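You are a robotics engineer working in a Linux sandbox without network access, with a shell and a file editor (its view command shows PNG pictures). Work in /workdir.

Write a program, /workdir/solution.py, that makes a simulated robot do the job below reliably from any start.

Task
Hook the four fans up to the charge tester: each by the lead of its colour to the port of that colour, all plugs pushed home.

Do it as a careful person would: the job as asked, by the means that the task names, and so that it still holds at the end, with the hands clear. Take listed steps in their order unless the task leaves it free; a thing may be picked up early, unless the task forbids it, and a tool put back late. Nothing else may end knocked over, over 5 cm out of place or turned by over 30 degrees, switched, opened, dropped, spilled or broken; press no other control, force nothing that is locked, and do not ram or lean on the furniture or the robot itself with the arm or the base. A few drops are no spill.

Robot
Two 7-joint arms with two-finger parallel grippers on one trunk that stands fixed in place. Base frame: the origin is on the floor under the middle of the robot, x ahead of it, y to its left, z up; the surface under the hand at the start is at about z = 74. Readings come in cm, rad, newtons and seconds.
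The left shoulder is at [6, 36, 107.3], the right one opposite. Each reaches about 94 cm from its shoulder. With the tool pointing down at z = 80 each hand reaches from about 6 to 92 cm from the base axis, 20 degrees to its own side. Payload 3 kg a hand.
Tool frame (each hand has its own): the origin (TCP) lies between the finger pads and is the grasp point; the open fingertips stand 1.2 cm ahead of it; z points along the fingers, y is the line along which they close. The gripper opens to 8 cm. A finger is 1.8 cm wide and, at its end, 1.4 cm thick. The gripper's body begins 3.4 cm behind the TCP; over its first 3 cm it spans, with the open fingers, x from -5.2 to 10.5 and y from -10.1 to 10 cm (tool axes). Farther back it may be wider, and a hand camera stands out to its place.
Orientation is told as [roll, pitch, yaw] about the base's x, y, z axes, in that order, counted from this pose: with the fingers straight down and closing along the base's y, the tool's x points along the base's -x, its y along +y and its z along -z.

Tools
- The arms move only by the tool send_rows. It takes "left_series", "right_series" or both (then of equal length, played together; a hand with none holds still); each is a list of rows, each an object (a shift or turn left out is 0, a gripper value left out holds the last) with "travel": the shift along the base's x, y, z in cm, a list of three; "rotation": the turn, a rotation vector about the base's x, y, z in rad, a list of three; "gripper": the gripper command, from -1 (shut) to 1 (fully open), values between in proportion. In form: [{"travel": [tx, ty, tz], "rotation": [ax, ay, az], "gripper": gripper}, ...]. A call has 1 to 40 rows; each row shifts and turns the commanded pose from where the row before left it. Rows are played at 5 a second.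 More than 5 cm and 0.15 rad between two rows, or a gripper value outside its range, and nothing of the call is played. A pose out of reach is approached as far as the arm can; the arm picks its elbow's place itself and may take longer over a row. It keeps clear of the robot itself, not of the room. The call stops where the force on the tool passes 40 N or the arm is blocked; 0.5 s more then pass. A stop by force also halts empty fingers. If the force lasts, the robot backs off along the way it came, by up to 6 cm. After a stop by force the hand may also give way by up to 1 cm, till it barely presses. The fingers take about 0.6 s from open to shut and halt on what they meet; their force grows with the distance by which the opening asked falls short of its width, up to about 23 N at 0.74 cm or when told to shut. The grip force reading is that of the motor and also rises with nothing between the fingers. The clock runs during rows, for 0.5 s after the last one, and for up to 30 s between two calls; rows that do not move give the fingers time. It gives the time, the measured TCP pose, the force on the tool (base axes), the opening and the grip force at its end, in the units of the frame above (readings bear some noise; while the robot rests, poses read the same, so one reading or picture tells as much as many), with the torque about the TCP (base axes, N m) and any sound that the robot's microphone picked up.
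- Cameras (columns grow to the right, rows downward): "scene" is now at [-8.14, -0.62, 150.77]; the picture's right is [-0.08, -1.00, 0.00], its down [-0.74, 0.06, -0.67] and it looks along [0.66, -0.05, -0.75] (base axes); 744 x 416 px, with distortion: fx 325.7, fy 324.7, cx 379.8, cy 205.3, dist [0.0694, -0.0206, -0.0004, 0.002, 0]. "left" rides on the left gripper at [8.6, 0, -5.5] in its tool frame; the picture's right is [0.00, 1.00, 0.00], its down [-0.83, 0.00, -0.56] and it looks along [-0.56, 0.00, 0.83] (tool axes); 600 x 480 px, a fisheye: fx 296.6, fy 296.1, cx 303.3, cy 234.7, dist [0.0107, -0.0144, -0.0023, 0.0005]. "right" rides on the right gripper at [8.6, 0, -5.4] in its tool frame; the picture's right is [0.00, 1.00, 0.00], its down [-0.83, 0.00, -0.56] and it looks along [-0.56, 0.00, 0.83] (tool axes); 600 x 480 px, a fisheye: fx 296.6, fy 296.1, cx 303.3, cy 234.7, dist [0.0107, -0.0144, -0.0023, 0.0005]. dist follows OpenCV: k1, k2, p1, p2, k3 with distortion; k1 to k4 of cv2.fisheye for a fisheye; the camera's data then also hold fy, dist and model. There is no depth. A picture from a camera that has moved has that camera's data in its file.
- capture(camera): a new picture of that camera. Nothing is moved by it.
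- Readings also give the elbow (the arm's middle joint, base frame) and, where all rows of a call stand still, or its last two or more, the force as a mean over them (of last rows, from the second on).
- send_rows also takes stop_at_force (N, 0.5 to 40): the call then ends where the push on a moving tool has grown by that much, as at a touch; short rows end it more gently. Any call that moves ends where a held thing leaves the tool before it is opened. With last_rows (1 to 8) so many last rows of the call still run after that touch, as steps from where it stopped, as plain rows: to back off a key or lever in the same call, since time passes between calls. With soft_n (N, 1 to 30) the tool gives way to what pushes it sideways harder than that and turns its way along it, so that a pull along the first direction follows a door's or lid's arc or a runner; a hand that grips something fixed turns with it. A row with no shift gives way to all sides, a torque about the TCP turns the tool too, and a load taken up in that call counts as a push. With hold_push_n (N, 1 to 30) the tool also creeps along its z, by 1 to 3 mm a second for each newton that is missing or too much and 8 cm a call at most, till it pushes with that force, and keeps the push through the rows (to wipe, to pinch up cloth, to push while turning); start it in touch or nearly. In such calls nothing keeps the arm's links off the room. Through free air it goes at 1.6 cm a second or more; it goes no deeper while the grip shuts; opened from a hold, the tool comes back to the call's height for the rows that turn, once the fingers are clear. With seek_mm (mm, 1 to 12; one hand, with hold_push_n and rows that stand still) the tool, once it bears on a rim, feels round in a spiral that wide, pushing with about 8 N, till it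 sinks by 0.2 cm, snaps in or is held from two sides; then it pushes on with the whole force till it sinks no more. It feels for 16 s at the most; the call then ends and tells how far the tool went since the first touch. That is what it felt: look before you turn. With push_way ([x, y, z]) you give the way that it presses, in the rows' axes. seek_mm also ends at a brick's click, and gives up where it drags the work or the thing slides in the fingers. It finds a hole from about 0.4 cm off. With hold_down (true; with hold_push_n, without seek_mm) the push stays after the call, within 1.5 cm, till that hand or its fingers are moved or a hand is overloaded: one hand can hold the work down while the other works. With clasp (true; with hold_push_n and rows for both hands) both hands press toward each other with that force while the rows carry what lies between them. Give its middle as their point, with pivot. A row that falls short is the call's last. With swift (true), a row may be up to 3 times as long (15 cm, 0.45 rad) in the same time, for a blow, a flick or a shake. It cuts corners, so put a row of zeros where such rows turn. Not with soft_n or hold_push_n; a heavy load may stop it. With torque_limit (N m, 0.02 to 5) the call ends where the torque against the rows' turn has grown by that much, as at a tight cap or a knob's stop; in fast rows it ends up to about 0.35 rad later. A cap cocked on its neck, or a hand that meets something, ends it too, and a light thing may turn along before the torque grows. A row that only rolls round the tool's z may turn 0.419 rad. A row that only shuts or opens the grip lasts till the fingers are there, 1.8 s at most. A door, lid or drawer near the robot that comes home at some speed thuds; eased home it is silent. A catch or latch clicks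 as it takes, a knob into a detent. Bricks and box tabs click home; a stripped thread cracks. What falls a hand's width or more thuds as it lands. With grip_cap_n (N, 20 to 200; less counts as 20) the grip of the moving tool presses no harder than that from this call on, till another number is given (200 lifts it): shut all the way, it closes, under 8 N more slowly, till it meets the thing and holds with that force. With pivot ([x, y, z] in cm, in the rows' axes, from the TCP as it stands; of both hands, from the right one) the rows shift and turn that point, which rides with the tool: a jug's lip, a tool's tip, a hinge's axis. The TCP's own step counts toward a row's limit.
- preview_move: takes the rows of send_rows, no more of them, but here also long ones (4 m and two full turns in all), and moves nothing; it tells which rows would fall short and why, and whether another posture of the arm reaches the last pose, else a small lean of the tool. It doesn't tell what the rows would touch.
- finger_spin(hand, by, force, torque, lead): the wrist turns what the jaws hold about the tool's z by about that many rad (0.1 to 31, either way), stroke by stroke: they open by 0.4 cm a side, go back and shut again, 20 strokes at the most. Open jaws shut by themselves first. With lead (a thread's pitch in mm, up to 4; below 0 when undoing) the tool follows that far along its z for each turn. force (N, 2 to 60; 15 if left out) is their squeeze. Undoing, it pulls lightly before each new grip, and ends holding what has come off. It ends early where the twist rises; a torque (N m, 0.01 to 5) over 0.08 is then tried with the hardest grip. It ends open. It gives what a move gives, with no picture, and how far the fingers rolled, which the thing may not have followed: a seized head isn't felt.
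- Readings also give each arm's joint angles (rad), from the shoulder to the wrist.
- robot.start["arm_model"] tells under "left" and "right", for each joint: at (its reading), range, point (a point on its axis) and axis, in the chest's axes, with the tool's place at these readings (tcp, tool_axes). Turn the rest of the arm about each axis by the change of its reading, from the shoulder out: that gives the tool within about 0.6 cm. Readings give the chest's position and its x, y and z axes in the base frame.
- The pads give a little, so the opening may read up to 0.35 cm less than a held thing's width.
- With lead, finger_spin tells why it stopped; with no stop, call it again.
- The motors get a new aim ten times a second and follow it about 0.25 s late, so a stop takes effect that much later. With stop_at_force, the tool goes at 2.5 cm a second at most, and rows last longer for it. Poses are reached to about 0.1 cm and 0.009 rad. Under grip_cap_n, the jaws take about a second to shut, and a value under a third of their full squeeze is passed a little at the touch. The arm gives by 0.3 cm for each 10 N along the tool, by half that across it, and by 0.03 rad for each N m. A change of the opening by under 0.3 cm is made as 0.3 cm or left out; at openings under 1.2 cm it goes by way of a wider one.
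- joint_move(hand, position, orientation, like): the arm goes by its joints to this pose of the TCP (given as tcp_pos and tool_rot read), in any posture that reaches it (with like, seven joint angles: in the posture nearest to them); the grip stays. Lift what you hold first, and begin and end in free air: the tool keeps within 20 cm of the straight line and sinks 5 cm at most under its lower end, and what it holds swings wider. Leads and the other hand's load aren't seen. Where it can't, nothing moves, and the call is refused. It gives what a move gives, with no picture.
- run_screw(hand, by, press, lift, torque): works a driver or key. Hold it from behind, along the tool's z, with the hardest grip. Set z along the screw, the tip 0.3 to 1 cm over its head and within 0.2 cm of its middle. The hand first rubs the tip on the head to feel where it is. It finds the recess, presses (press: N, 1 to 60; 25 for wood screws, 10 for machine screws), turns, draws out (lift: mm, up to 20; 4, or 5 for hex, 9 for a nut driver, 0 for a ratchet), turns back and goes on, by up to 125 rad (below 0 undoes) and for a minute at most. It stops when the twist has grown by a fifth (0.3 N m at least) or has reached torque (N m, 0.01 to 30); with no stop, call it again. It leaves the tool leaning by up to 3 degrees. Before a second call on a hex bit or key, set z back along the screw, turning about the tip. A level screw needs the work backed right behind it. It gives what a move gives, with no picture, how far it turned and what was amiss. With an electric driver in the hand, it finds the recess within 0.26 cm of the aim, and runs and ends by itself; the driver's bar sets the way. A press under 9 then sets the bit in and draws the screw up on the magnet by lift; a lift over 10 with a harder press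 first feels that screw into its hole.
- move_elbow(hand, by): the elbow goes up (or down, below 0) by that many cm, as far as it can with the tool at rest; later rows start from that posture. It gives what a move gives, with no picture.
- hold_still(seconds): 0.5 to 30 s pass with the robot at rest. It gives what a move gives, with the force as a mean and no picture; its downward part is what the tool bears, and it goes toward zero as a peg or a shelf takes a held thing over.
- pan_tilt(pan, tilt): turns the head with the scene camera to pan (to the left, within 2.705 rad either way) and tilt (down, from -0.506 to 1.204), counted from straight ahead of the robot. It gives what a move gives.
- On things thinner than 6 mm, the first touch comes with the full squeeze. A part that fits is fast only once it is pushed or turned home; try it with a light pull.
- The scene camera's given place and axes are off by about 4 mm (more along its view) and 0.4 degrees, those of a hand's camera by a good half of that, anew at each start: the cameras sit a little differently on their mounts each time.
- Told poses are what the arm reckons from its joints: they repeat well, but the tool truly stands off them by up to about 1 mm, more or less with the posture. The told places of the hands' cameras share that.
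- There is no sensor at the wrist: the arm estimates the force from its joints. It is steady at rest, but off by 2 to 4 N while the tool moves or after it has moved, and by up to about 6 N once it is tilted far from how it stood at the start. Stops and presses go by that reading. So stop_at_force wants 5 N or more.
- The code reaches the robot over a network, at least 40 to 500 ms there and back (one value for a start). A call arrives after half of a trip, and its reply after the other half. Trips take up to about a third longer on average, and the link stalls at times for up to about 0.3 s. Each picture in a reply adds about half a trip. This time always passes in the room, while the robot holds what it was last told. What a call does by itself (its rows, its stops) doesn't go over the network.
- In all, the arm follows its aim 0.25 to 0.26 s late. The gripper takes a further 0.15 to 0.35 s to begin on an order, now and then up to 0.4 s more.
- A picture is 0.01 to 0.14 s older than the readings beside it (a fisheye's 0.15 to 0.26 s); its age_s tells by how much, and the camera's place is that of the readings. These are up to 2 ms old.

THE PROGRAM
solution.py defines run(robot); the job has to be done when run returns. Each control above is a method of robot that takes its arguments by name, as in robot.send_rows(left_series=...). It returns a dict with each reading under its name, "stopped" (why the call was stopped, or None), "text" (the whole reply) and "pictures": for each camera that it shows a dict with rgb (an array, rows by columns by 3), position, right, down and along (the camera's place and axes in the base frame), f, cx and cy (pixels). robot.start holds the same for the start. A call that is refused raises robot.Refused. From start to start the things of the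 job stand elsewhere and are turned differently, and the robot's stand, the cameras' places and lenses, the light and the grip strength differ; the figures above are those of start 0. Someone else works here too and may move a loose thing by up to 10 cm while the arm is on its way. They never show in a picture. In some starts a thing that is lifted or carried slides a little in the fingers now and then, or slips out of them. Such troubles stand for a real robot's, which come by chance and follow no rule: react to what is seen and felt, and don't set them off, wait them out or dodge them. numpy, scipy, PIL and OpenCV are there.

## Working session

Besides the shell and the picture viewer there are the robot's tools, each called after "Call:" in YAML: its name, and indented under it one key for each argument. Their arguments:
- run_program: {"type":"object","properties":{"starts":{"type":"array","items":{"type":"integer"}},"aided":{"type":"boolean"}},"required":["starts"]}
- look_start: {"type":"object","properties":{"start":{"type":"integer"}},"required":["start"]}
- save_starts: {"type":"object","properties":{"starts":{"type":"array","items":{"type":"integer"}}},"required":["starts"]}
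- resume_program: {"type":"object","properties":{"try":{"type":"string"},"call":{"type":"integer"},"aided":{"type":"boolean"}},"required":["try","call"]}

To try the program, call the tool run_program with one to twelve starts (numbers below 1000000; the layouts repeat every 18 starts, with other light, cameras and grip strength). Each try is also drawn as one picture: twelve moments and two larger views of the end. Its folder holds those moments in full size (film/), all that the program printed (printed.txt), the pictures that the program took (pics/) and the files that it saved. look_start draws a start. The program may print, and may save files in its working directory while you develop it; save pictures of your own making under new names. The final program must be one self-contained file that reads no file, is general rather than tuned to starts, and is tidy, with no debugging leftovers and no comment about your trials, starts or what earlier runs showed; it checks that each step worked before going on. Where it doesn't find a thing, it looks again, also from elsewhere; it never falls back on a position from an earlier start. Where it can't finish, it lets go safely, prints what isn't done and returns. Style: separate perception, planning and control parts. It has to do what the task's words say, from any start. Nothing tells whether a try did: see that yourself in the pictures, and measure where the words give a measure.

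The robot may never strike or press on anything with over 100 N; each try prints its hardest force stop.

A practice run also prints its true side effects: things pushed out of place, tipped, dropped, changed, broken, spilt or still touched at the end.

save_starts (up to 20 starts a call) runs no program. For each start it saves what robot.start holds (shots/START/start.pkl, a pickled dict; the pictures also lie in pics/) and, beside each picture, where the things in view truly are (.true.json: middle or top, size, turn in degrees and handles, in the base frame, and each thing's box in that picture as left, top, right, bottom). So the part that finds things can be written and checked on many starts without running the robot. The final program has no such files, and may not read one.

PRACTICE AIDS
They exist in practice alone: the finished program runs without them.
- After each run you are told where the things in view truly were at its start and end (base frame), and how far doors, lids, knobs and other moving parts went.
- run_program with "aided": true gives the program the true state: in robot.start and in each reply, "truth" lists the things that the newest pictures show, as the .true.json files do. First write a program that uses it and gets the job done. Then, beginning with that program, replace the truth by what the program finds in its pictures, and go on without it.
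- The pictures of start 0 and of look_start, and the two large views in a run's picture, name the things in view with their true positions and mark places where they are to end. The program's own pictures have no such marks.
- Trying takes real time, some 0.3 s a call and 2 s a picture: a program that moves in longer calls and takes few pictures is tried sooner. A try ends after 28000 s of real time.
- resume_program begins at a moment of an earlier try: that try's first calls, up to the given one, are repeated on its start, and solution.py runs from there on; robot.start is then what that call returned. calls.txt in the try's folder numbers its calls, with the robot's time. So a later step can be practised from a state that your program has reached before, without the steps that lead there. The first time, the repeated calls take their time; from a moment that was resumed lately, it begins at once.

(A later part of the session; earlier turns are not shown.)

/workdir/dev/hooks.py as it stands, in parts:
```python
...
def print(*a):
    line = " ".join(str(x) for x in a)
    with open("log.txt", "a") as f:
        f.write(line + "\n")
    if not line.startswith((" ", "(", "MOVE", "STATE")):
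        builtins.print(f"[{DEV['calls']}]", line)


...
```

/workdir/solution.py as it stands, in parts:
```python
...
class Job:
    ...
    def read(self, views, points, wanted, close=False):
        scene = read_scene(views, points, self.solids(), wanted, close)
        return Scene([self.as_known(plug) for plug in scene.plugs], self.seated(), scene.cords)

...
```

```bash
sed -n 860,1240p /workdir/solution.py
```

```text
GRASP_STYLES = ("ahead", "reversed", "lengthwise", "cord", "toppling")


@dataclass
class Grasp:
    """A way to take or touch a plug, in one of the styles; only one taken "ahead" can be plugged in."""
    hand: str
    plug: Plug
    style: str
    stance: Stance
    opening: float
    cost: float

    @property
    def hold(self):
        """The plug's frame in the tool's."""
        plug = self.plug
        pose = plug.pose if plug.in_socket else lying(plug.pose.pos, plug.pose.heading, plug.kind, plug.on_edge)
        hold = self.stance.tool.inverse() @ pose
        return hold if plug.on_edge or self.style in ("cord", "lengthwise") else squared(hold)

    @property
    def span(self):
        """The least and the most that the fingers' opening may read when they have got hold of it."""
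        if self.style == "cord":
            return 0.15, 0.75
        if self.style == "lengthwise":
            return self.plug.length - 0.4, self.plug.length + 0.12
        return (self.plug.width - 0.22, self.plug.width + 0.12) if self.plug.flat else ROLLED_SPAN

    @property
    def shallow(self):
        """Whether only the ends of the pads get hold of it, which may not stand the push."""
        return self.stance.tool.outer([0, 0, FINGERTIP])[2] > TABLE_Z + 0.4

    @property
    def ready(self):
        return self.style == "ahead" and self.plug.flat


# Pitches and rolls of the hand. A roll lifts one end of its body over the fans.
GRASP_LEANS = ((0.0, 0.0), (0.0, 0.1), (0.0, -0.1), (-0.25, 0.0), (0.15, 0.0), (0.25, 0.0), (0.45, 0.0), (-0.45, 0.0))


@dataclass
class Move:
    """What to do next: take a plug, carry it by way of some stances, and plug it in or set it down."""
    grasp: Grasp
    cost: float
    lay: tuple = ()         # lists of stances that draw the lead out, lift it till it hangs and lay it down
    rest: Stance = None     # where to set the plug down, if it is not plugged in

    @property
    def only_shifts(self):
        return self.rest is not None and not self.lay


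def by_cost(options):
    return sorted((option for option in options if option and option.cost < math.inf), key=lambda option: option.cost)


def bow(bench, colour):
    """Points along the lead as it will lie once both its plugs are in."""
    a, b = (bench.sockets[colour, kind].outer([-3.5, 0, 0]) for kind in KINDS)
    half = np.linalg.norm(b - a) / 2
    depth = math.sqrt(max(2 * ((LEAD_LENGTH - 5) / math.pi) ** 2 - half ** 2, 1.0))
    angles = np.linspace(0, math.pi, 40)[:, None]
    return (a + b) / 2 + np.cos(angles) * (a - b) / 2 - np.sin(angles) * depth * bench.frame.axes[:, 0]


class Planner:
    """Finds the moves that a scene allows. Grasps that have failed before count against them."""

    def __init__(self, scene, bench, failures):
        self.scene, self.bench, self.failures = scene, bench, failures
        self.fixtures = bench.fixtures() + [box for plug in scene.seated for box in plug.keep_out()]
        self.bows = {colour: bow(bench, colour) for colour in COLOURS}
        self._lay_spots, self._landings = {}, {}

    def next_move(self):
        """The best move of all, or None.

        A lead that is plugged in at one end is finished first. Then leads are brought out
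        of awkward places, before the bows of others can shut them in there.
        """
        options = []
        for colour in COLOURS:
            seated = [plug for plug in self.scene.seated if plug.colour == colour]
            for move in by_cost(move for plug in self.scene.plugs if plug.colour == colour for move in self.moves(plug))[:1]:
                rank = 0 if seated else 1 if move.only_shifts else 2
                options.append((move.cost + 12 * rank + 3 * bool(move.lay) + self.covering(colour) * (rank == 2), move))
        if not options:
            return None
        best = min(options, key=lambda option: option[0])[1]
        return (best.lay and self.rescue(best.grasp.plug.colour)) or best

    def rescue(self, colour):
        """The move that takes another lead's wide plug from where this one's bow would bury it, or None."""
        buried = [plug for plug in self.wide_plugs_besides(colour) if self.under_bow(plug, colour) > 4.0]
        moves = by_cost(move for plug in buried for move in self.moves(plug, only_shifts=True))
        return moves[0] if moves and moves[0].cost < 9.0 else None

    def wide_plugs_besides(self, colour):
        return [plug for plug in self.scene.plugs if plug.kind == "wide" and plug.colour != colour]

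    def moves(self, plug, only_shifts=False):
        """The moves that begin with taking this plug, best first."""
        grasps = self.grasps(plug)
        if plug.kind == "narrow" and self.anchor(plug) is None:
            return by_cost(self.pull(grasp) for grasp in grasps[:4])
        if self.anchor(plug) is not None and (not plug.flat or sum(self.failures[plug.key, s] for s in GRASP_STYLES) >= 3):
            return []   # its lead has to be laid anew
        moves = by_cost([*self.topplings(plug), *(self.plugging(grasp) for grasp in grasps if not only_shifts)])
        if not moves or moves[0].cost > 3.0:
            moves += [self.shift(grasp) for grasp in grasps[:3]]
        return by_cost(moves)

    def under_bow(self, plug, colour):
        """How much the lead of that colour, once hooked up, would be in the way of taking the plug."""
        return max(0.0, 7.0 - np.linalg.norm((self.bows[colour] - plug.pose.pos)[:, :2], axis=1).min())

    def covering(self, colour):
        return sum(1.5 * self.under_bow(plug, colour) for plug in self.wide_plugs_besides(colour))

    def crowding(self, plug):
        room = self.scene.room(plug.pose.outer([(x, 0, 0) for x in (-3, 0, 3)]), plug.colour)
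        return 0.8 * np.maximum(6.0 - room, 0).mean()

    def anchor(self, plug):
        """Where the plug's cord comes from, if the lead's other plug is in."""
        return next((other.pose.outer([-4, 0, 0]) for other in self.scene.seated if other.key == plug.mate), None)

    def grasps(self, plug, ahead_only=False):
        """The ways to take the plug that keep the hand off the other things, best first."""
        body, heading = plug.pose.outer([GRASP_PLACE, 0, 0]), plug.pose.heading
        buried = 5.0 * (self.scene.room(plug.pose.outer([(x, 0, 0) for x in (-1.5, -0.75, 0, 0.75)]), plug.colour).min() < 0.4)
        ways = [("ahead", body, heading, buried)]
        if not ahead_only:
            ways += [("ahead", body, heading + skew, buried + 1.5) for skew in (-0.3, 0.3)]
            ways += [("reversed", body, heading + math.pi, buried + 1.0)]
            ways += [("lengthwise", plug.pose.pos, heading + side * math.pi / 2, buried + 8.0) for side in (-1, 1)]
            ways += [("cord", frame.pos, frame.heading + turn, 3.0 + 0.8 * i + 0.15 * turn)
                     for i, frame in enumerate(self.scene.follow(plug)[::2]) for turn in (0, math.pi)]
        return by_cost(grasp for way in ways for grasp in self.grasps_at(plug, *way))

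    def grasps_at(self, plug, style, place, yaw, cost):
        """The grasps at that place and yaw, in each lean that has room and with each hand and winding."""
        opening = {"lengthwise": 6.4, "cord": 2.0}.get(style, plug.width + (1.3 if plug.flat else 1.7))
        swept = sheet(Pose(place, turned(yaw)), (-0.9, 0.9), (-opening / 2 - 1.4, opening / 2 + 1.4), 0.3)
        crowded = self.scene.room(swept, plug.colour).min() < 0.25
        plugs = [other.box() for other in self.scene.plugs if other.key != plug.key]
        cost += 2.5 * crowded + 2.0 * self.failures[plug.key, style]
        for pitch, roll in GRASP_LEANS:
            if (style == "cord" and (crowded or pitch)) or (roll and (style == "lengthwise" or plug.on_edge)):
                continue
            height = {"cord": 0.05 + 2.0 * abs(roll), "lengthwise": 0.44}.get(
                style, (0.44 if crowded or roll else 0.08) + 0.5 * abs(pitch))
            stance = Stance(at_height(place, height) - FINGERTIP * tool_axes(yaw, pitch, roll)[:, 2], yaw, pitch, roll)
            if clearance(stance, opening, self.fixtures) < 0.35 or clearance(stance, opening, plugs) < 0.1:
                continue
            for hand, turns in itertools.product(HANDS, (-1, 0, 1)):
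                wound = replace(stance, yaw=wrap(yaw) + 2 * math.pi * turns)
                effort = 2.0 * strain(hand, wound, wound.at_height(CARRY_HEIGHT)) + max(0.0, -SIDE[hand] * place[1]) / 40
                yield Grasp(hand, plug, style, wound, opening, cost + effort + 3.0 * abs(pitch) + 8.0 * abs(roll))

    def plugging_cost(self, grasp):
        if not grasp.ready:
            return math.inf
        home = facing(grasp.hold, self.bench.sockets[grasp.plug.key])
        return grasp.cost + 2 * strain(grasp.hand, home) + 6.0 * grasp.shallow if home.pitch < 0.16 else math.inf

    def easiest_plugging(self, plug):
        return min(map(self.plugging_cost, self.grasps(plug, ahead_only=True)), default=math.inf)

    def plugging(self, grasp):
        """The move that plugs the plug in, or None; a loose lead is first laid the right way round."""
        plug, cost = grasp.plug, self.plugging_cost(grasp)
        if self.anchor(plug) is not None or (plug.flat and self.lies_right(plug)):
            return Move(grasp, cost) if cost < math.inf else None
        return self.laying(grasp, cost) if grasp.style == "ahead" else None

    def replugging(self, plug, lay_anew):
        """The move that draws a plug out of its socket and plugs it in again."""
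        stance = Stance(plug.pose.outer([GRASP_PLACE, 0, FINGERTIP + 0.08 - PLUG_HEIGHT / 2]), plug.pose.heading)
        hand = min(HANDS, key=lambda hand: np.linalg.norm(stance.pos - shoulder(hand)))
        grasp = Grasp(hand, plug, "ahead", stance, plug.width + 1.3, 0.0)
        return self.laying(grasp, 0.0) if lay_anew else Move(grasp, 0.0)

    def laying(self, grasp, cost):
        """The move that lifts the lead by the plug till it hangs, lays it down anew and plugs it in.

        If the plug can't be put in like this (at an infinite cost), it is set down to be taken again.
        """
        def at(place, height, heading):
            return holding(grasp.hold, Pose(at_height(place, height), lying(place, heading, plug.kind, plug.on_edge).axes), heading)

        plug, start, moves = grasp.plug, grasp.stance.yaw, []
        for later, spot in self.lay_spots(plug):
            foot, heading = spot.outer([2.0, 0, 0]), wrap(spot.heading + math.pi)
            turn = [at(foot + HANG_BEHIND * direction(a), HANG_HEIGHT, a) for a in np.linspace(start, heading, 7)[1:]]
            outward = -8.0 if plug.in_socket else 0.8 * max(0.0, (turn[0].pos - grasp.stance.pos) @ direction(start))
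            lay = ([at(plug.pose.pos + outward * direction(start), 16.0, start)], turn[:1],
                   turn[1:] + [at(foot + way * direction(heading), height, heading) for height, way in LAYING])
            effort = strain(grasp.hand, *itertools.chain(*lay)) + 0.5 * later
            if effort + cost < math.inf:
                return Move(grasp, cost + effort, lay)
            if effort < math.inf:
                onward, place = self.landing(plug.key, tuple(foot), heading)
                rest = at(place, 0.7 + 0.35 * plug.on_edge, heading)
                if clearance(rest, grasp.opening, self.fixtures) > 0.5:
                    onward += strain(grasp.hand, rest) + 3.0 * plug.on_edge
                    moves.append(Move(grasp, grasp.cost + effort + onward, lay, rest))
        return next(iter(by_cost(moves)), None)

    def landing(self, key, foot, heading):
        """What it costs to go on from the place where a plug is set down after its lead, and that place."""
        if (key, foot) not in self._landings:
            places = sheet(Pose(np.array(foot), turned(heading)), (LEAD_LENGTH - 2, LEAD_LENGTH + 6), (-4, 4), 4.0).reshape(-1, 3)
            there = min((Plug(*key, lying(place, heading, key[1])) for place in places),
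                        key=lambda plug: self.crowding(plug) + 0.1 * np.linalg.norm(plug.pose.pos - places[1]))
            self._landings[key, foot] = 1.5 + min(self.easiest_plugging(there), 5.0) + self.crowding(there), there.pose.pos
        return self._landings[key, foot]

    def sides(self, plug):
        """How far to the left the plug's socket lies, and 1 if its mate's lies farther left, else -1."""
        here, there = (self.bench.frame.inner(self.bench.sockets[key].pos)[1] for key in (plug.key, plug.mate))
        return here, math.copysign(1, there - here)

    def lies_right(self, plug):
        """Whether the lead already runs from this plug toward the side of its other socket."""
        mate = self.scene.find(plug.mate)
        if mate is None:
            return False
        here, side = self.sides(plug)
        own, other = side * (self.bench.frame.inner([plug.pose.pos, mate.pose.pos])[:, 1] - here)
        return 25 < other < 52 and own < 12 and side * math.sin(mate.pose.heading - self.bench.frame.heading) > 0.5

    def lay_spots(self, plug):
        """Where to lay the lead's other plug so that the lead will lie in a plain bow; best first."""
        if plug.key not in self._lay_spots:
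            frame, spots = self.bench.frame, []
            here, side = self.sides(plug)
            for depth, slack in itertools.product(np.arange(14, 23, 2.0), (0, 3, 6, 9)):
                place = frame.outer([-depth, here + side * (LEAD_LENGTH - 0.5 * depth - slack), 0])
                mate = Plug(*plug.mate, lying(place, frame.heading + side * math.pi / 2, plug.mate[1]))
                later = self.easiest_plugging(mate)
                awkward = 0.12 * abs(depth - 19) + 0.1 * slack + max(0.0, LAY_MARGIN + depth + self.bench.table.low[0])
                if self.bench.table.distance(place) < -6:
                    spots.append((min(later, 6.0) + self.crowding(mate) + awkward, mate.pose))
            self._lay_spots[plug.key] = sorted(spots, key=lambda spot: spot[0])[:8]
        return self._lay_spots[plug.key]

    def shift(self, grasp):
        """The move that sets the plug down nearby, where it can be taken and plugged in."""
        plug, anchor, spots = grasp.plug, self.anchor(grasp.plug), []
        trail = plug.pose.outer([-30, 0, 0]) if anchor is None else anchor
        for place in sheet(self.bench.frame, (-28, -12), (-52, 52), 2.0).reshape(-1, 3):
            way, span = np.linalg.norm(place - plug.pose.pos), np.linalg.norm(place - trail)
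            if way > 3 and (anchor is None or 22 < span < 43) and self.bench.table.distance(place) < -6:
                there = Plug(*plug.key, lying(place, bearing(place - trail), plug.kind))
                bowing = max(0.0, np.linalg.norm(plug.pose.pos - trail) - span)
                if anchor is not None or all(self.under_bow(there, colour) < 2.0 for colour in COLOURS if colour != plug.colour):
                    spots.append((0.06 * way + 0.1 * bowing + self.crowding(there), there))
        moves, toil = [], (1.5 if plug.flat else 12.0) + self.failures[plug.key, "shift"]
        for cost, there in sorted(spots, key=lambda spot: spot[0])[:150]:
            pose = lying(there.pose.pos, there.pose.heading, plug.kind, plug.on_edge).shifted(0.2 * UP)
            rest = holding(grasp.hold, pose, grasp.stance.yaw + wrap(pose.heading - plug.pose.heading))
            if strain(grasp.hand, rest, rest.at_height(CARRY_HEIGHT)) < 0.8 and clearance(rest, grasp.opening, self.fixtures) > 0.5:
                later = next(filter(None, map(self.plugging, self.grasps(there, ahead_only=True)[:4])), None)
                if later:
                    moves.append(Move(grasp, grasp.cost + toil + cost + later.cost, rest=rest))
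            if len(moves) == 4:
                break
        return min(moves, key=lambda move: move.cost, default=None)

    def topplings(self, plug):
        """The moves in which shut, leaning fingers roll a plug that stands on edge over onto its face."""
        tries = self.failures[plug.key, "toppling"]
        in_turn = direction(plug.pose.heading + math.pi * (0.5 + tries))
        for hand, half_turns, side in itertools.product(HANDS, (-1, 0, 1), (-1, 1)) if plug.on_edge else ():
            yaw, roll = plug.pose.heading + math.pi * half_turns, -0.4 * side
            across = side * direction(yaw + math.pi / 2)
            start = Stance(at_height(plug.pose.pos, 2.3) - FINGERTIP * tool_axes(yaw, 0, roll)[:, 2], yaw, 0, roll)
            end = start.shifted(2.1 * across - 1.8 * UP)
            if min(clearance(stance, 0.0, self.fixtures) for stance in (start, end)) > 0.5:
                crowded = self.scene.room(plug.pose.pos + 1.3 * across, plug.colour) < 1.5
                cost = 0.5 + 2.0 * strain(hand, start, end) + 1.5 * crowded + 2.0 * (across @ in_turn < 0) + 2.5 * tries
                yield Move(Grasp(hand, plug, "toppling", start, 0.0, cost), cost, rest=end)

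    def pull(self, grasp):
        """The move that drags a loose lead along by one plug, to bring out the other one."""
        pose, moves = grasp.plug.pose, []
        for turn, way in itertools.product(np.linspace(-1.2, 1.2, 9), (14.0, 10.0, 6.0)):
            place = pose.pos + way * direction(pose.heading + turn) + 0.2 * UP
            rest = holding(grasp.hold, Pose(place, turned(turn / 3) @ pose.axes), grasp.stance.yaw)
            if (self.bench.table.distance(place) < -6 and strain(grasp.hand, rest) < 0.8
                    and clearance(rest, grasp.opening, self.fixtures) > 1.0):
                cost = 0.1 * abs(self.bench.frame.inner(place)[0] + 22) + 0.15 * (14 - way * math.cos(turn))
                moves.append(Move(grasp, grasp.cost + 9.0 + cost, rest=rest))
        return min(moves, key=lambda move: move.cost, default=None)


# =============================================================================
# Control
# =============================================================================

ROWS_A_SECOND = 5
ROWS_A_CALL = 40


class Setback(Exception):
    """A step has not worked."""


class Arms:
    """Moves the hands, works the fingers and takes pictures."""

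    def __init__(self, robot):
        self.robot = robot
        self.readings = robot.start
        self.mounts = dict.fromkeys(HANDS)

    def stance(self, hand):
        pos = np.array(self.readings[f"{hand}_tcp_pos"], float)
        roll, pitch, yaw = self.readings[f"{hand}_tool_rot"]
        wound = SIDE[hand] * self.readings[f"{hand}_joint angles"][6] + bearing(pos - shoulder(hand))
        return Stance(pos, wound + wrap(yaw - wound), pitch, roll)

    def opening(self, hand):
        return self.readings[f"{hand}_opening"]

    def heard(self, sound):
        return any(line.startswith("heard") and sound in line for line in self.readings["text"].splitlines())

    def _send(self, series, **options):
        """Play the rows; tells whether they ran to their end."""
        try:
            self.readings = self.robot.send_rows(**{f"{hand}_series": rows for hand, rows in series.items()}, **options)
        except self.robot.Refused as refusal:
            raise Setback(f"a move was refused ({refusal})") from refusal
        return not self.readings["stopped"]

    def _rows(self, hand, way, speed, count=None):
        """Rows that run through the stances, easing in and out."""
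        knots = np.array([s.numbers() for s in [self.stance(hand), *way]])
        legs = np.diff(knots, axis=0)
        cost = np.maximum(np.linalg.norm(legs[:, :3], axis=1) / (speed / ROWS_A_SECOND), np.abs(legs[:, 3:]).sum(axis=1) / 0.14)
        marks = np.concatenate([[0], np.cumsum(cost + 1e-6)])
        count = count or math.ceil(marks[-1]) + 2
        pace = np.minimum(np.minimum(np.arange(1, count + 1), np.arange(count, 0, -1)), 3)
        times = np.concatenate([[0], np.cumsum(pace)]) * marks[-1] / pace.sum()
        steps = np.array([np.interp(times, marks, column) for column in knots.T]).T
        tools = [Stance(s[:3], *s[3:]).tool for s in steps]
        return [{"travel": (b.pos - a.pos).tolist(), "rotation": a.turn_to(b).tolist()} for a, b in zip(tools, tools[1:])]

    def move(self, hand, *way, speed=20.0, opening=None, touch=None, settle=False):
        """Go through the stances, with touch only till the push has grown by that much.

        Tells whether the hand got to the last one.
        """
        rows = self._rows(hand, way, speed) + [{}] * (2 if settle else 0)
        if opening is not None:
            rows[0]["gripper"] = opening / 4 - 1
        options = {} if touch is None else {"stop_at_force": touch}
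        for first in range(0, len(rows), ROWS_A_CALL):
            if not self._send({hand: rows[first:first + ROWS_A_CALL]}, **options):
                break
        return self.is_at(hand, way[-1])

    def move_both(self, ways, opening=None):
        """Move both hands at once, each through its own stances."""
        count = max(len(self._rows(hand, way, 20.0)) for hand, way in ways.items())
        series = {hand: self._rows(hand, way, 20.0, count) + [{}, {}] for hand, way in ways.items()}
        for rows in series.values():
            if opening is not None:
                rows[0]["gripper"] = opening / 4 - 1
        for first in range(0, count + 2, ROWS_A_CALL):
            if not self._send({hand: rows[first:first + ROWS_A_CALL] for hand, rows in series.items()}):
                break
```

```bash
sed -n 1240,1700p /workdir/solution.py
```

```text
    def untwist(self, hand):
        """If the arm has wound itself up, set it upright again where that can be done; the hand stays."""
        joints, now = self.readings[f"{hand}_joint angles"], self.stance(hand)
        if abs(joints[0]) > 1.1 or abs(joints[2]) > 0.55:
            swing = SIDE[hand] * bearing(now.pos - shoulder(hand))
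            upright = [-swing, 0.0, 0.0, joints[3], 0.0, joints[5], SIDE[hand] * now.yaw - swing]
            with contextlib.suppress(self.robot.Refused):
                self.readings = self.robot.joint_move(hand=hand, position=now.pos.tolist(), like=[float(q) for q in upright],
                                                      orientation=self.readings[f"{hand}_tool_rot"])

    def is_at(self, hand, stance, within=0.5):
        now = self.stance(hand).tool
        return np.linalg.norm(now.pos - stance.pos) < within and np.linalg.norm(now.turn_to(stance.tool)) < 0.1 * within

    def grip(self, hand, opening):
        self._send({hand: [{"gripper": opening / 4 - 1}]})
        return self.opening(hand)

    def push(self, hand, way, force, seek=None):
        """Push that way, with seek feeling round for the hole first; tells whether it snapped."""
        options = {} if seek is None else {"seek_mm": seek}
        self._send({hand: [{}] * 10}, hold_push_n=force, push_way=way.tolist(), **options)
        return self.heard("snap")

    def wipe(self, hand, by):
        """Bear down lightly and move that far along the table."""
        rows = [{}] * 8 + [{"travel": [by[0] / 32, by[1] / 32, 0.0]}] * 32
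        self._send({hand: rows}, hold_push_n=6.0, push_way=[0.0, 0.0, -1.0])

    def view(self, hand, picture):
        """The view of a picture just taken. Open fingers in it show how the camera sits."""
        tool, opening = self.stance(hand).tool, self.opening(hand)
        if self.mounts[hand] is None and opening > 7.9:
            self.mounts[hand] = fit_mount(View(picture), tool)
        view = View(picture, self.mounts[hand])
        view.mask_hand(tool, opening)
        return view

    def look(self, hand):
        reply = self.robot.capture(camera=hand)
        return self.view(hand, reply["pictures"][hand])


# =============================================================================
# The job
# =============================================================================

MOST_MOVES = 40
# Tries at a socket: how widely to feel for it (mm), and how much to raise the plug's nose,
# which the push itself lowers again.
INSERTIONS = ((4, 0.03), (6, 0.10), (8, -0.02))
# Where on the bench the hands' cameras aim for an overview, and from how far.
OVERVIEWS = ((-6, 24, 42), (0, 34, 36), (-10, 16, 34))
SEAT_PLAY = 0.3     # how far out of its seat a plug that is home may seem to stand


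class Job:
    """Looks, plans one move, carries it out and looks again, till all plugs are home."""

    def __init__(self, arms):
        self.arms = arms
        self.bench = None
        self.home = set()
        self.unsure = set()     # plugs that were pushed without a snap
        self.rolled = {}        # plugs that were found from near not to lie flat
        self.failures = collections.Counter()

    def count_home(self, key):
        self.unsure.discard(key)
        self.home.add(key)

    def count_unsure(self, key):
        self.home.discard(key)
        self.unsure.add(key)

    def count_loose(self, key):
        self.home.discard(key)
        self.unsure.discard(key)

    def all_home(self):
        return len(self.home) == len(self.bench.sockets)

    # ---- looking ----

    def look_with_both(self, stance_of):
        self.arms.move_both({hand: self.way_to(hand, stance_of(SIDE[hand])) for hand in HANDS}, opening=8.0)
        for hand in HANDS:
            self.arms.untwist(hand)
        return [self.arms.look(hand) for hand in HANDS]

    def look_from(self, hand, stance, opening=None):
        self.go_to(hand, stance, opening)
        return self.arms.look(hand)

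    def go_to(self, hand, stance, opening=None):
        """Go there with one empty hand, the other one out of its way."""
        other = OTHER[hand]
        if not self.arms.is_at(other, parked(other), 3.0):
            self.arms.move(other, *self.way_to(other, parked(other)))
        self.arms.move(hand, *self.way_to(hand, stance), opening=opening, settle=True)

    def way_to(self, hand, goal):
        """Stances that lead the empty hand to the goal, over the things on the table."""
        now, safe = self.arms.stance(hand), 16.0
        if np.linalg.norm((goal.pos - now.pos)[:2]) < 14 and abs(goal.yaw - now.yaw) < 0.5:
            return [goal]
        return [s.at_height(safe) for s in (now, goal) if s.pos[2] < TABLE_Z + safe] + [goal]

    def find_fixtures(self):
        """Find the tester and the fans from above."""
        views = [self.arms.view(hand, picture) for hand, picture in self.arms.readings["pictures"].items() if hand in HANDS]
        for x, y, distance in ((85, 18, 55), (70, 28, 50), (95, 24, 45)):
            views = views[-2:] + self.look_with_both(lambda side: looking_at(at_height((x, side * y), 0), distance, 0, 0.87))
            self.bench = find_bench(views[-2:]) or find_bench(views)
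            if self.bench:
                return
        raise Setback("the tester and the four fans were not found")

    def survey_sockets(self):
        """Measure each socket in near views from the front."""
        bench, views = self.bench, []
        heading = bench.frame.heading
        targets = [s.pos for key, s in bench.sockets.items() if key[1] == "narrow"]
        targets += list(bench.frame.outer([(0, y, SOCKET_HEIGHT) for y in (-8, -2, 2, 8)]))
        missing = set(bench.sockets)
        for distance, dip in ((17, 0.6), (15, 0.55), (19, 0.5)):
            for target in sorted(targets, key=lambda p: -p[1]):
                views.append(self.look_from(self.nearer_hand(target), looking_at(target, distance, heading, dip)))
            for key in sorted(missing):
                socket = locate_socket(views, bench.sockets[key], key)
                if socket is not None:
                    bench.sockets[key] = socket
                    missing.remove(key)
            if not missing:
                return align_ports(bench)
            targets, views = [bench.sockets[key].outer([0, y, 0]) for key in missing for y in (-6, 0, 6)], []
        raise Setback("not all sockets were found")

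    def nearer_hand(self, place):
        return "left" if self.bench.frame.inner(place)[1] > 0 else "right"

    def seated(self):
        return [Plug(*key, seat(self.bench.sockets[key])) for key in sorted(self.home)]

    def solids(self):
        return self.bench.fixtures() + [plug.box() for plug in self.seated()]

    def as_known(self, plug):
        """The plug as seen, or as rolled over if it was found so at that place before."""
        known = self.rolled.get(plug.key)
        if known is None or plug.on_edge or np.linalg.norm(known.pose.pos - plug.pose.pos) > 2.0:
            return plug
        return replace(known, misfit=plug.misfit) if known.on_edge else replace(plug, aslant=True)

    def read(self, views, points, wanted, close=False):
        scene = read_scene(views, points, self.solids(), wanted, close)
        return Scene([self.as_known(plug) for plug in scene.plugs], self.seated(), scene.cords)

    def overview(self, x, y, distance):
        """Look the table over: which plugs are still in, and where the others lie."""
        frame = self.bench.frame
        views = self.look_with_both(lambda side: looking_at(frame.outer([x, side * y, 0]), distance, frame.heading, 1.2))
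        table = self.bench.table = self.bench.table or find_table(views, frame)
        self.home = {key for key in self.home if seat_gap(views, self.bench, key) < math.inf or self.inspect(key) < math.inf}
        points = sheet(frame.shifted(0.55 * UP), (table.low[0] - 2, 15), (table.low[1] - 2, table.high[1] + 2), 0.15)
        return self.read(views, points, set(self.bench.sockets) - self.home)

    def inspect(self, key):
        """How far the plug stands out of its seat, by a near view from above."""
        socket = self.bench.sockets[key]
        stance = looking_at(socket.outer([12, 0, 0]), 24, socket.heading, 0.72)
        return seat_gap([self.look_from(self.nearer_hand(socket.pos), stance)], self.bench, key)

    def close_in(self, move, scene):
        """Hover over the plug and plan again from a near view, till plan and view agree."""
        for looks in range(4):
            grasp = move.grasp
            hover = Stance(at_height(grasp.stance.pos, CARRY_HEIGHT + 1), grasp.stance.yaw, max(grasp.stance.pitch, 0.0))
            view = self.look_from(grasp.hand, hover, max(grasp.opening, 2.6))
            points = sheet(Pose(at_height(grasp.plug.pose.pos, 0.4), self.bench.frame.axes), (-13, 13), (-13, 13), 0.1)
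            wanted = {grasp.plug.key, grasp.plug.mate} - self.home
            near = self.read([view], points, wanted, close=True)
            plug = find_again(view, self.solids(), near, grasp.plug, wanted)
            if plug is None:
                raise Setback("it no longer lies where it was seen")
            if plug.misfit > grasp.plug.misfit + 0.07 and np.linalg.norm(plug.pose.pos - grasp.plug.pose.pos) < 1.5:
                plug = grasp.plug
            if plug.on_edge:
                self.rolled[plug.key] = plug
            scene = scene.updated(near, grasp.plug, self.as_known(plug))
            plug = scene.find(grasp.plug.key) or plug

            def alike(other):
                return (other.grasp.hand == grasp.hand and abs(other.grasp.stance.yaw - grasp.stance.yaw) < 0.4
                        and np.linalg.norm(other.grasp.stance.pos - grasp.stance.pos) < 3.5)
            moves = Planner(scene, self.bench, self.failures).moves(plug, move.only_shifts)
            best = min(moves, key=lambda other: other.cost - 1.5 * alike(other), default=None)
            if best and alike(best):
                return best
            if looks and plug.flat == grasp.plug.flat and np.linalg.norm(plug.pose.pos - grasp.plug.pose.pos) < 0.5:
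                return move
            if best is None:
                raise Setback("there is no room to take it")
            move = best
        raise Setback("it doesn't lie still")

    # ---- handling ----

    def reach(self, grasp):
        arms, hand = self.arms, grasp.hand
        above = [grasp.stance.at_height(CARRY_HEIGHT), grasp.stance.at_height(CARRY_HEIGHT - 2)]
        if not arms.move(hand, *above, speed=10.0, opening=grasp.opening):
            raise Setback("the hand didn't get over it")
        arms.move(hand, grasp.stance, speed=2.5, touch=7.0)
        if not arms.is_at(hand, grasp.stance, 0.65):
            raise Setback("the fingers met something beside it")

    def topple(self, move):
        self.reach(move.grasp)
        self.arms.wipe(move.grasp.hand, (move.rest.pos - move.grasp.stance.pos).tolist())
        self.failures[move.grasp.plug.key, "toppling"] += 1
        self.note_moved(move)

    def take(self, grasp):
        self.reach(grasp)
        least, most = grasp.span
        opening = self.arms.grip(grasp.hand, least - 0.2 if grasp.style == "lengthwise" else 0.0)
        if not least < opening < most:
            if grasp.plug.in_socket:
                self.count_loose(grasp.plug.key)
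            elif grasp.style in ("ahead", "reversed") and ROLLED_SPAN[0] < opening < ROLLED_SPAN[1]:
                self.rolled[grasp.plug.key] = replace(grasp.plug, aslant=True)
            raise Setback(f"the fingers closed to {opening:.2f} cm")

    def carry(self, hand, *way, **options):
        width = self.arms.opening(hand)
        self.arms.move(hand, *way, **options)
        if self.arms.opening(hand) < np.clip(width / 2, 0.1, 0.8):
            raise Setback("it slipped out of the fingers")
        if not self.arms.is_at(hand, way[-1], 2.0):
            raise Setback("the hand was held up on its way")

    def set_down(self, hand, rest):
        self.carry(hand, rest.at_height(CARRY_HEIGHT - 1), speed=12.0)
        self.carry(hand, rest.shifted(1.5 * UP), speed=10.0)
        self.arms.move(hand, rest, speed=2.5, touch=7.0)

    def plug_in(self, grasp):
        """Bring the held plug before its socket, see how it sits in the fingers and push it home."""
        arms, hand, plug = self.arms, grasp.hand, grasp.plug
        socket, hold = self.bench.sockets[plug.key], grasp.hold
        inward = socket.axes[:, 0]
        way = [facing(hold, socket, 10.0, CARRY_HEIGHT - SOCKET_HEIGHT)]
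        for seek, nose_up in INSERTIONS:
            self.carry(hand, *way, showing(socket), speed=15.0, settle=True)
            hold = read_hold(arms.look(hand), arms.stance(hand).tool, plug, hold)
            if hold is None:
                raise Setback("it doesn't show between the fingers")
            home = facing(hold, socket, nose_up=nose_up)
            if abs(home.pitch) > 0.55 or clearance(home, PLUG_WIDTH[plug.kind], self.bench.fixtures()) < 0.05:
                raise Setback("it has shifted in the fingers")
            self.carry(hand, home.shifted(-3.0 * inward), home.shifted(-(PLUG_TIP[plug.kind] + 0.5) * inward), speed=7.0)
            self.count_unsure(plug.key)
            snapped = arms.push(hand, inward, 26.0, seek)
            if not snapped and (home.pos - arms.stance(hand).pos) @ inward < 0.5:
                snapped = arms.push(hand, inward, 30.0)
            if snapped:
                self.count_home(plug.key)
                return
            self.carry(hand, arms.stance(hand).shifted(-2.5 * inward), speed=3.0)
            way = []
        raise Setback("it didn't snap in")

    def let_go(self, hand, opening):
        self.arms.grip(hand, opening)
        now = self.arms.stance(hand)
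        if now.pos[2] < TABLE_Z + CARRY_HEIGHT + 3:
            self.arms.move(hand, now.at_height(CARRY_HEIGHT + 3), speed=12.0)

    def put_back(self, grasp):
        """Lower whatever the hand still holds onto the open table."""
        arms, hand, frame = self.arms, grasp.hand, self.bench.frame
        now = arms.stance(hand)
        if arms.opening(hand) < 0.1 or now.pos[2] < TABLE_Z + 2.5:
            return
        x, y, height = frame.inner(now.pos)
        over = Stance(frame.outer([np.clip(x, -26, -14), np.clip(y, -50, 50), height]), now.yaw, grasp.stance.pitch)
        arms.move(hand, over, over.at_height(2.2), speed=10.0, touch=10.0)

    def deliver(self, move):
        """Bring the plug that has been taken to its socket, or to its new place on the table."""
        grasp = move.grasp
        if grasp.plug.in_socket:
            self.count_unsure(grasp.plug.key)
            self.carry(grasp.hand, grasp.stance.shifted(-4.0 * grasp.plug.pose.axes[:, 0]), speed=2.5)
        self.carry(grasp.hand, self.arms.stance(grasp.hand).at_height(CARRY_HEIGHT), speed=12.0)
        for way in move.lay:
            self.carry(grasp.hand, *way, speed=15.0, settle=True)
            self.arms.untwist(grasp.hand)
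        self.note_moved(move)
        if move.rest:
            self.set_down(grasp.hand, move.rest)
        else:
            self.plug_in(grasp)

    def note_moved(self, move):
        """Count the move's kind, and forget what held only for the way the lead lay before."""
        plug = move.grasp.plug
        self.failures[plug.key, "shift"] += move.only_shifts
        for key in (plug.key, plug.mate):
            self.rolled.pop(key, None)
            if move.lay:
                for style in GRASP_STYLES:
                    del self.failures[key, style]

    def carry_out(self, move, scene):
        taken = False
        try:
            if move.grasp.plug.in_socket:
                self.go_to(move.grasp.hand, move.grasp.stance.at_height(CARRY_HEIGHT + 1))
            else:
                move = self.close_in(move, scene)
            if move.grasp.style == "toppling":
                self.topple(move)
            else:
                self.take(move.grasp)
                taken = True
                self.deliver(move)
        except Setback as setback:
            plug = move.grasp.plug
            print(f"The {plug.kind} {plug.colour} plug needs another go: {setback}.")
            self.failures[plug.key, move.grasp.style] += 0.3 if taken else 1.0
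            if taken:
                self.put_back(move.grasp)
        self.let_go(move.grasp.hand, move.grasp.opening)

    # ---- the whole ----

    def find_unseated(self):
        """A plug that sits in its socket without being home, if any. At the end, all are looked at."""
        for key in sorted(self.home if self.all_home() else self.unsure, key=lambda key: self.bench.sockets[key].pos[1]):
            gap = self.inspect(key)
            if gap == math.inf:
                self.count_loose(key)
            elif gap > SEAT_PLAY or key in self.unsure:
                self.count_unsure(key)
                return Plug(*key, seat(self.bench.sockets[key], gap))
        return None

    def next_move(self):
        """Look and plan; gives the move and its scene, or None when all plugs are seen to be home."""
        unseated = self.find_unseated()
        if unseated:
            return Planner(Scene(), self.bench, self.failures).replugging(unseated, False), None
        if self.all_home():
            return None
        for variant in OVERVIEWS:
            scene = self.overview(*variant)
            planner = Planner(scene, self.bench, self.failures)
            move = planner.next_move()
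            begun = [plug for plug in scene.seated if plug.mate not in self.home]
            if move and (not begun or move.grasp.plug.mate in self.home):
                return move, scene
        move = next(filter(None, (planner.replugging(plug, True) for plug in begun)), move)
        if move is None:
            raise Setback("no loose plug can be taken")
        return move, scene

    def hook_up(self):
        self.find_fixtures()
        self.survey_sockets()
        for moves_made in itertools.count():
            step = self.next_move()
            if step is None:
                return
            if moves_made == MOST_MOVES:
                raise Setback("too many tries")
            self.carry_out(*step)

    def withdraw(self):
        self.arms.move_both({hand: self.way_to(hand, parked(hand)) for hand in HANDS})

    def report(self):
        loose = [f"{kind} {colour}" for colour in COLOURS for kind in KINDS if (colour, kind) not in self.home]
        print(f"Not done; plugs not home: {', '.join(loose)}." if loose else "All four fans are hooked up.")


def run(robot):
    job = Job(Arms(robot))
    try:
        job.hook_up()
    except (Setback, robot.Refused) as trouble:
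        print(f"Stopping: {trouble}.")
    job.withdraw()
    job.report()
```

```bash
cd /workdir; python3 - <<'E'
import ast,re,collections
src=open('solution.py').read()
t=ast.parse(src)
words=collections.Counter(re.findall(r'[A-Za-z_][A-Za-z_0-9]*',src))
names=set()
for n in ast.walk(t):
    if isinstance(n,(ast.FunctionDef,ast.ClassDef)): names.add(n.name)
    if isinstance(n,ast.Import):
        for a in n.names: names.add((a.asname or a.name).split('.')[0])
    if isinstance(n,ast.ImportFrom):
        for a in n.names: names.add(a.asname or a.name)
for n in t.body:
    if isinstance(n,ast.Assign):
        for x in n.targets:
            if isinstance(x,ast.Name): names.add(x.id)
used=collections.Counter()
for n in ast.walk(t):
    if isinstance(n,ast.Name) and isinstance(n.ctx,ast.Load): used[n.id]+=1
    if isinstance(n,ast.Attribute): used[n.attr]+=1
print('unused:',[n for n in names if used[n]==0])
# unused locals / args, undefined names
import builtins
glob=names|set(dir(builtins))
for f in ast.walk(t):
    if isinstance(f,ast.FunctionDef):
        st={n.id for n in ast.walk(f) if isinstance(n,ast.Name) and isinstance(n.ctx,ast.Store)}
        ld={n.id for n in ast.walk(f) if isinstance(n,ast.Name) and isinstance(n.ctx,ast.Load)}
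        args={a.arg for a in f.args.args+f.args.kwonlyargs}
        u=(st|args)-ld-{'_','self'}
        if u: print(f.name,'unused locals',u)
import symtable
def walk(s):
    for sym in s.get_symbols():
        if sym.is_global() and sym.is_referenced() and sym.get_name() not in glob: print('undefined',s.get_name(),sym.get_name())
    for c in s.get_children(): walk(c)
walk(symtable.symtable(src,'s','exec'))
print('max line',max(map(len,src.splitlines())))
E
grep -n -i "dev\b\|debug\|truth\|start [0-9]\|trial\|open(\|pickle\|imwrite\|sleep" solution.py; grep -n " $" solution.py | head
```

```text
unused: ['__init__', '__matmul__', 'run']
max line 133
```

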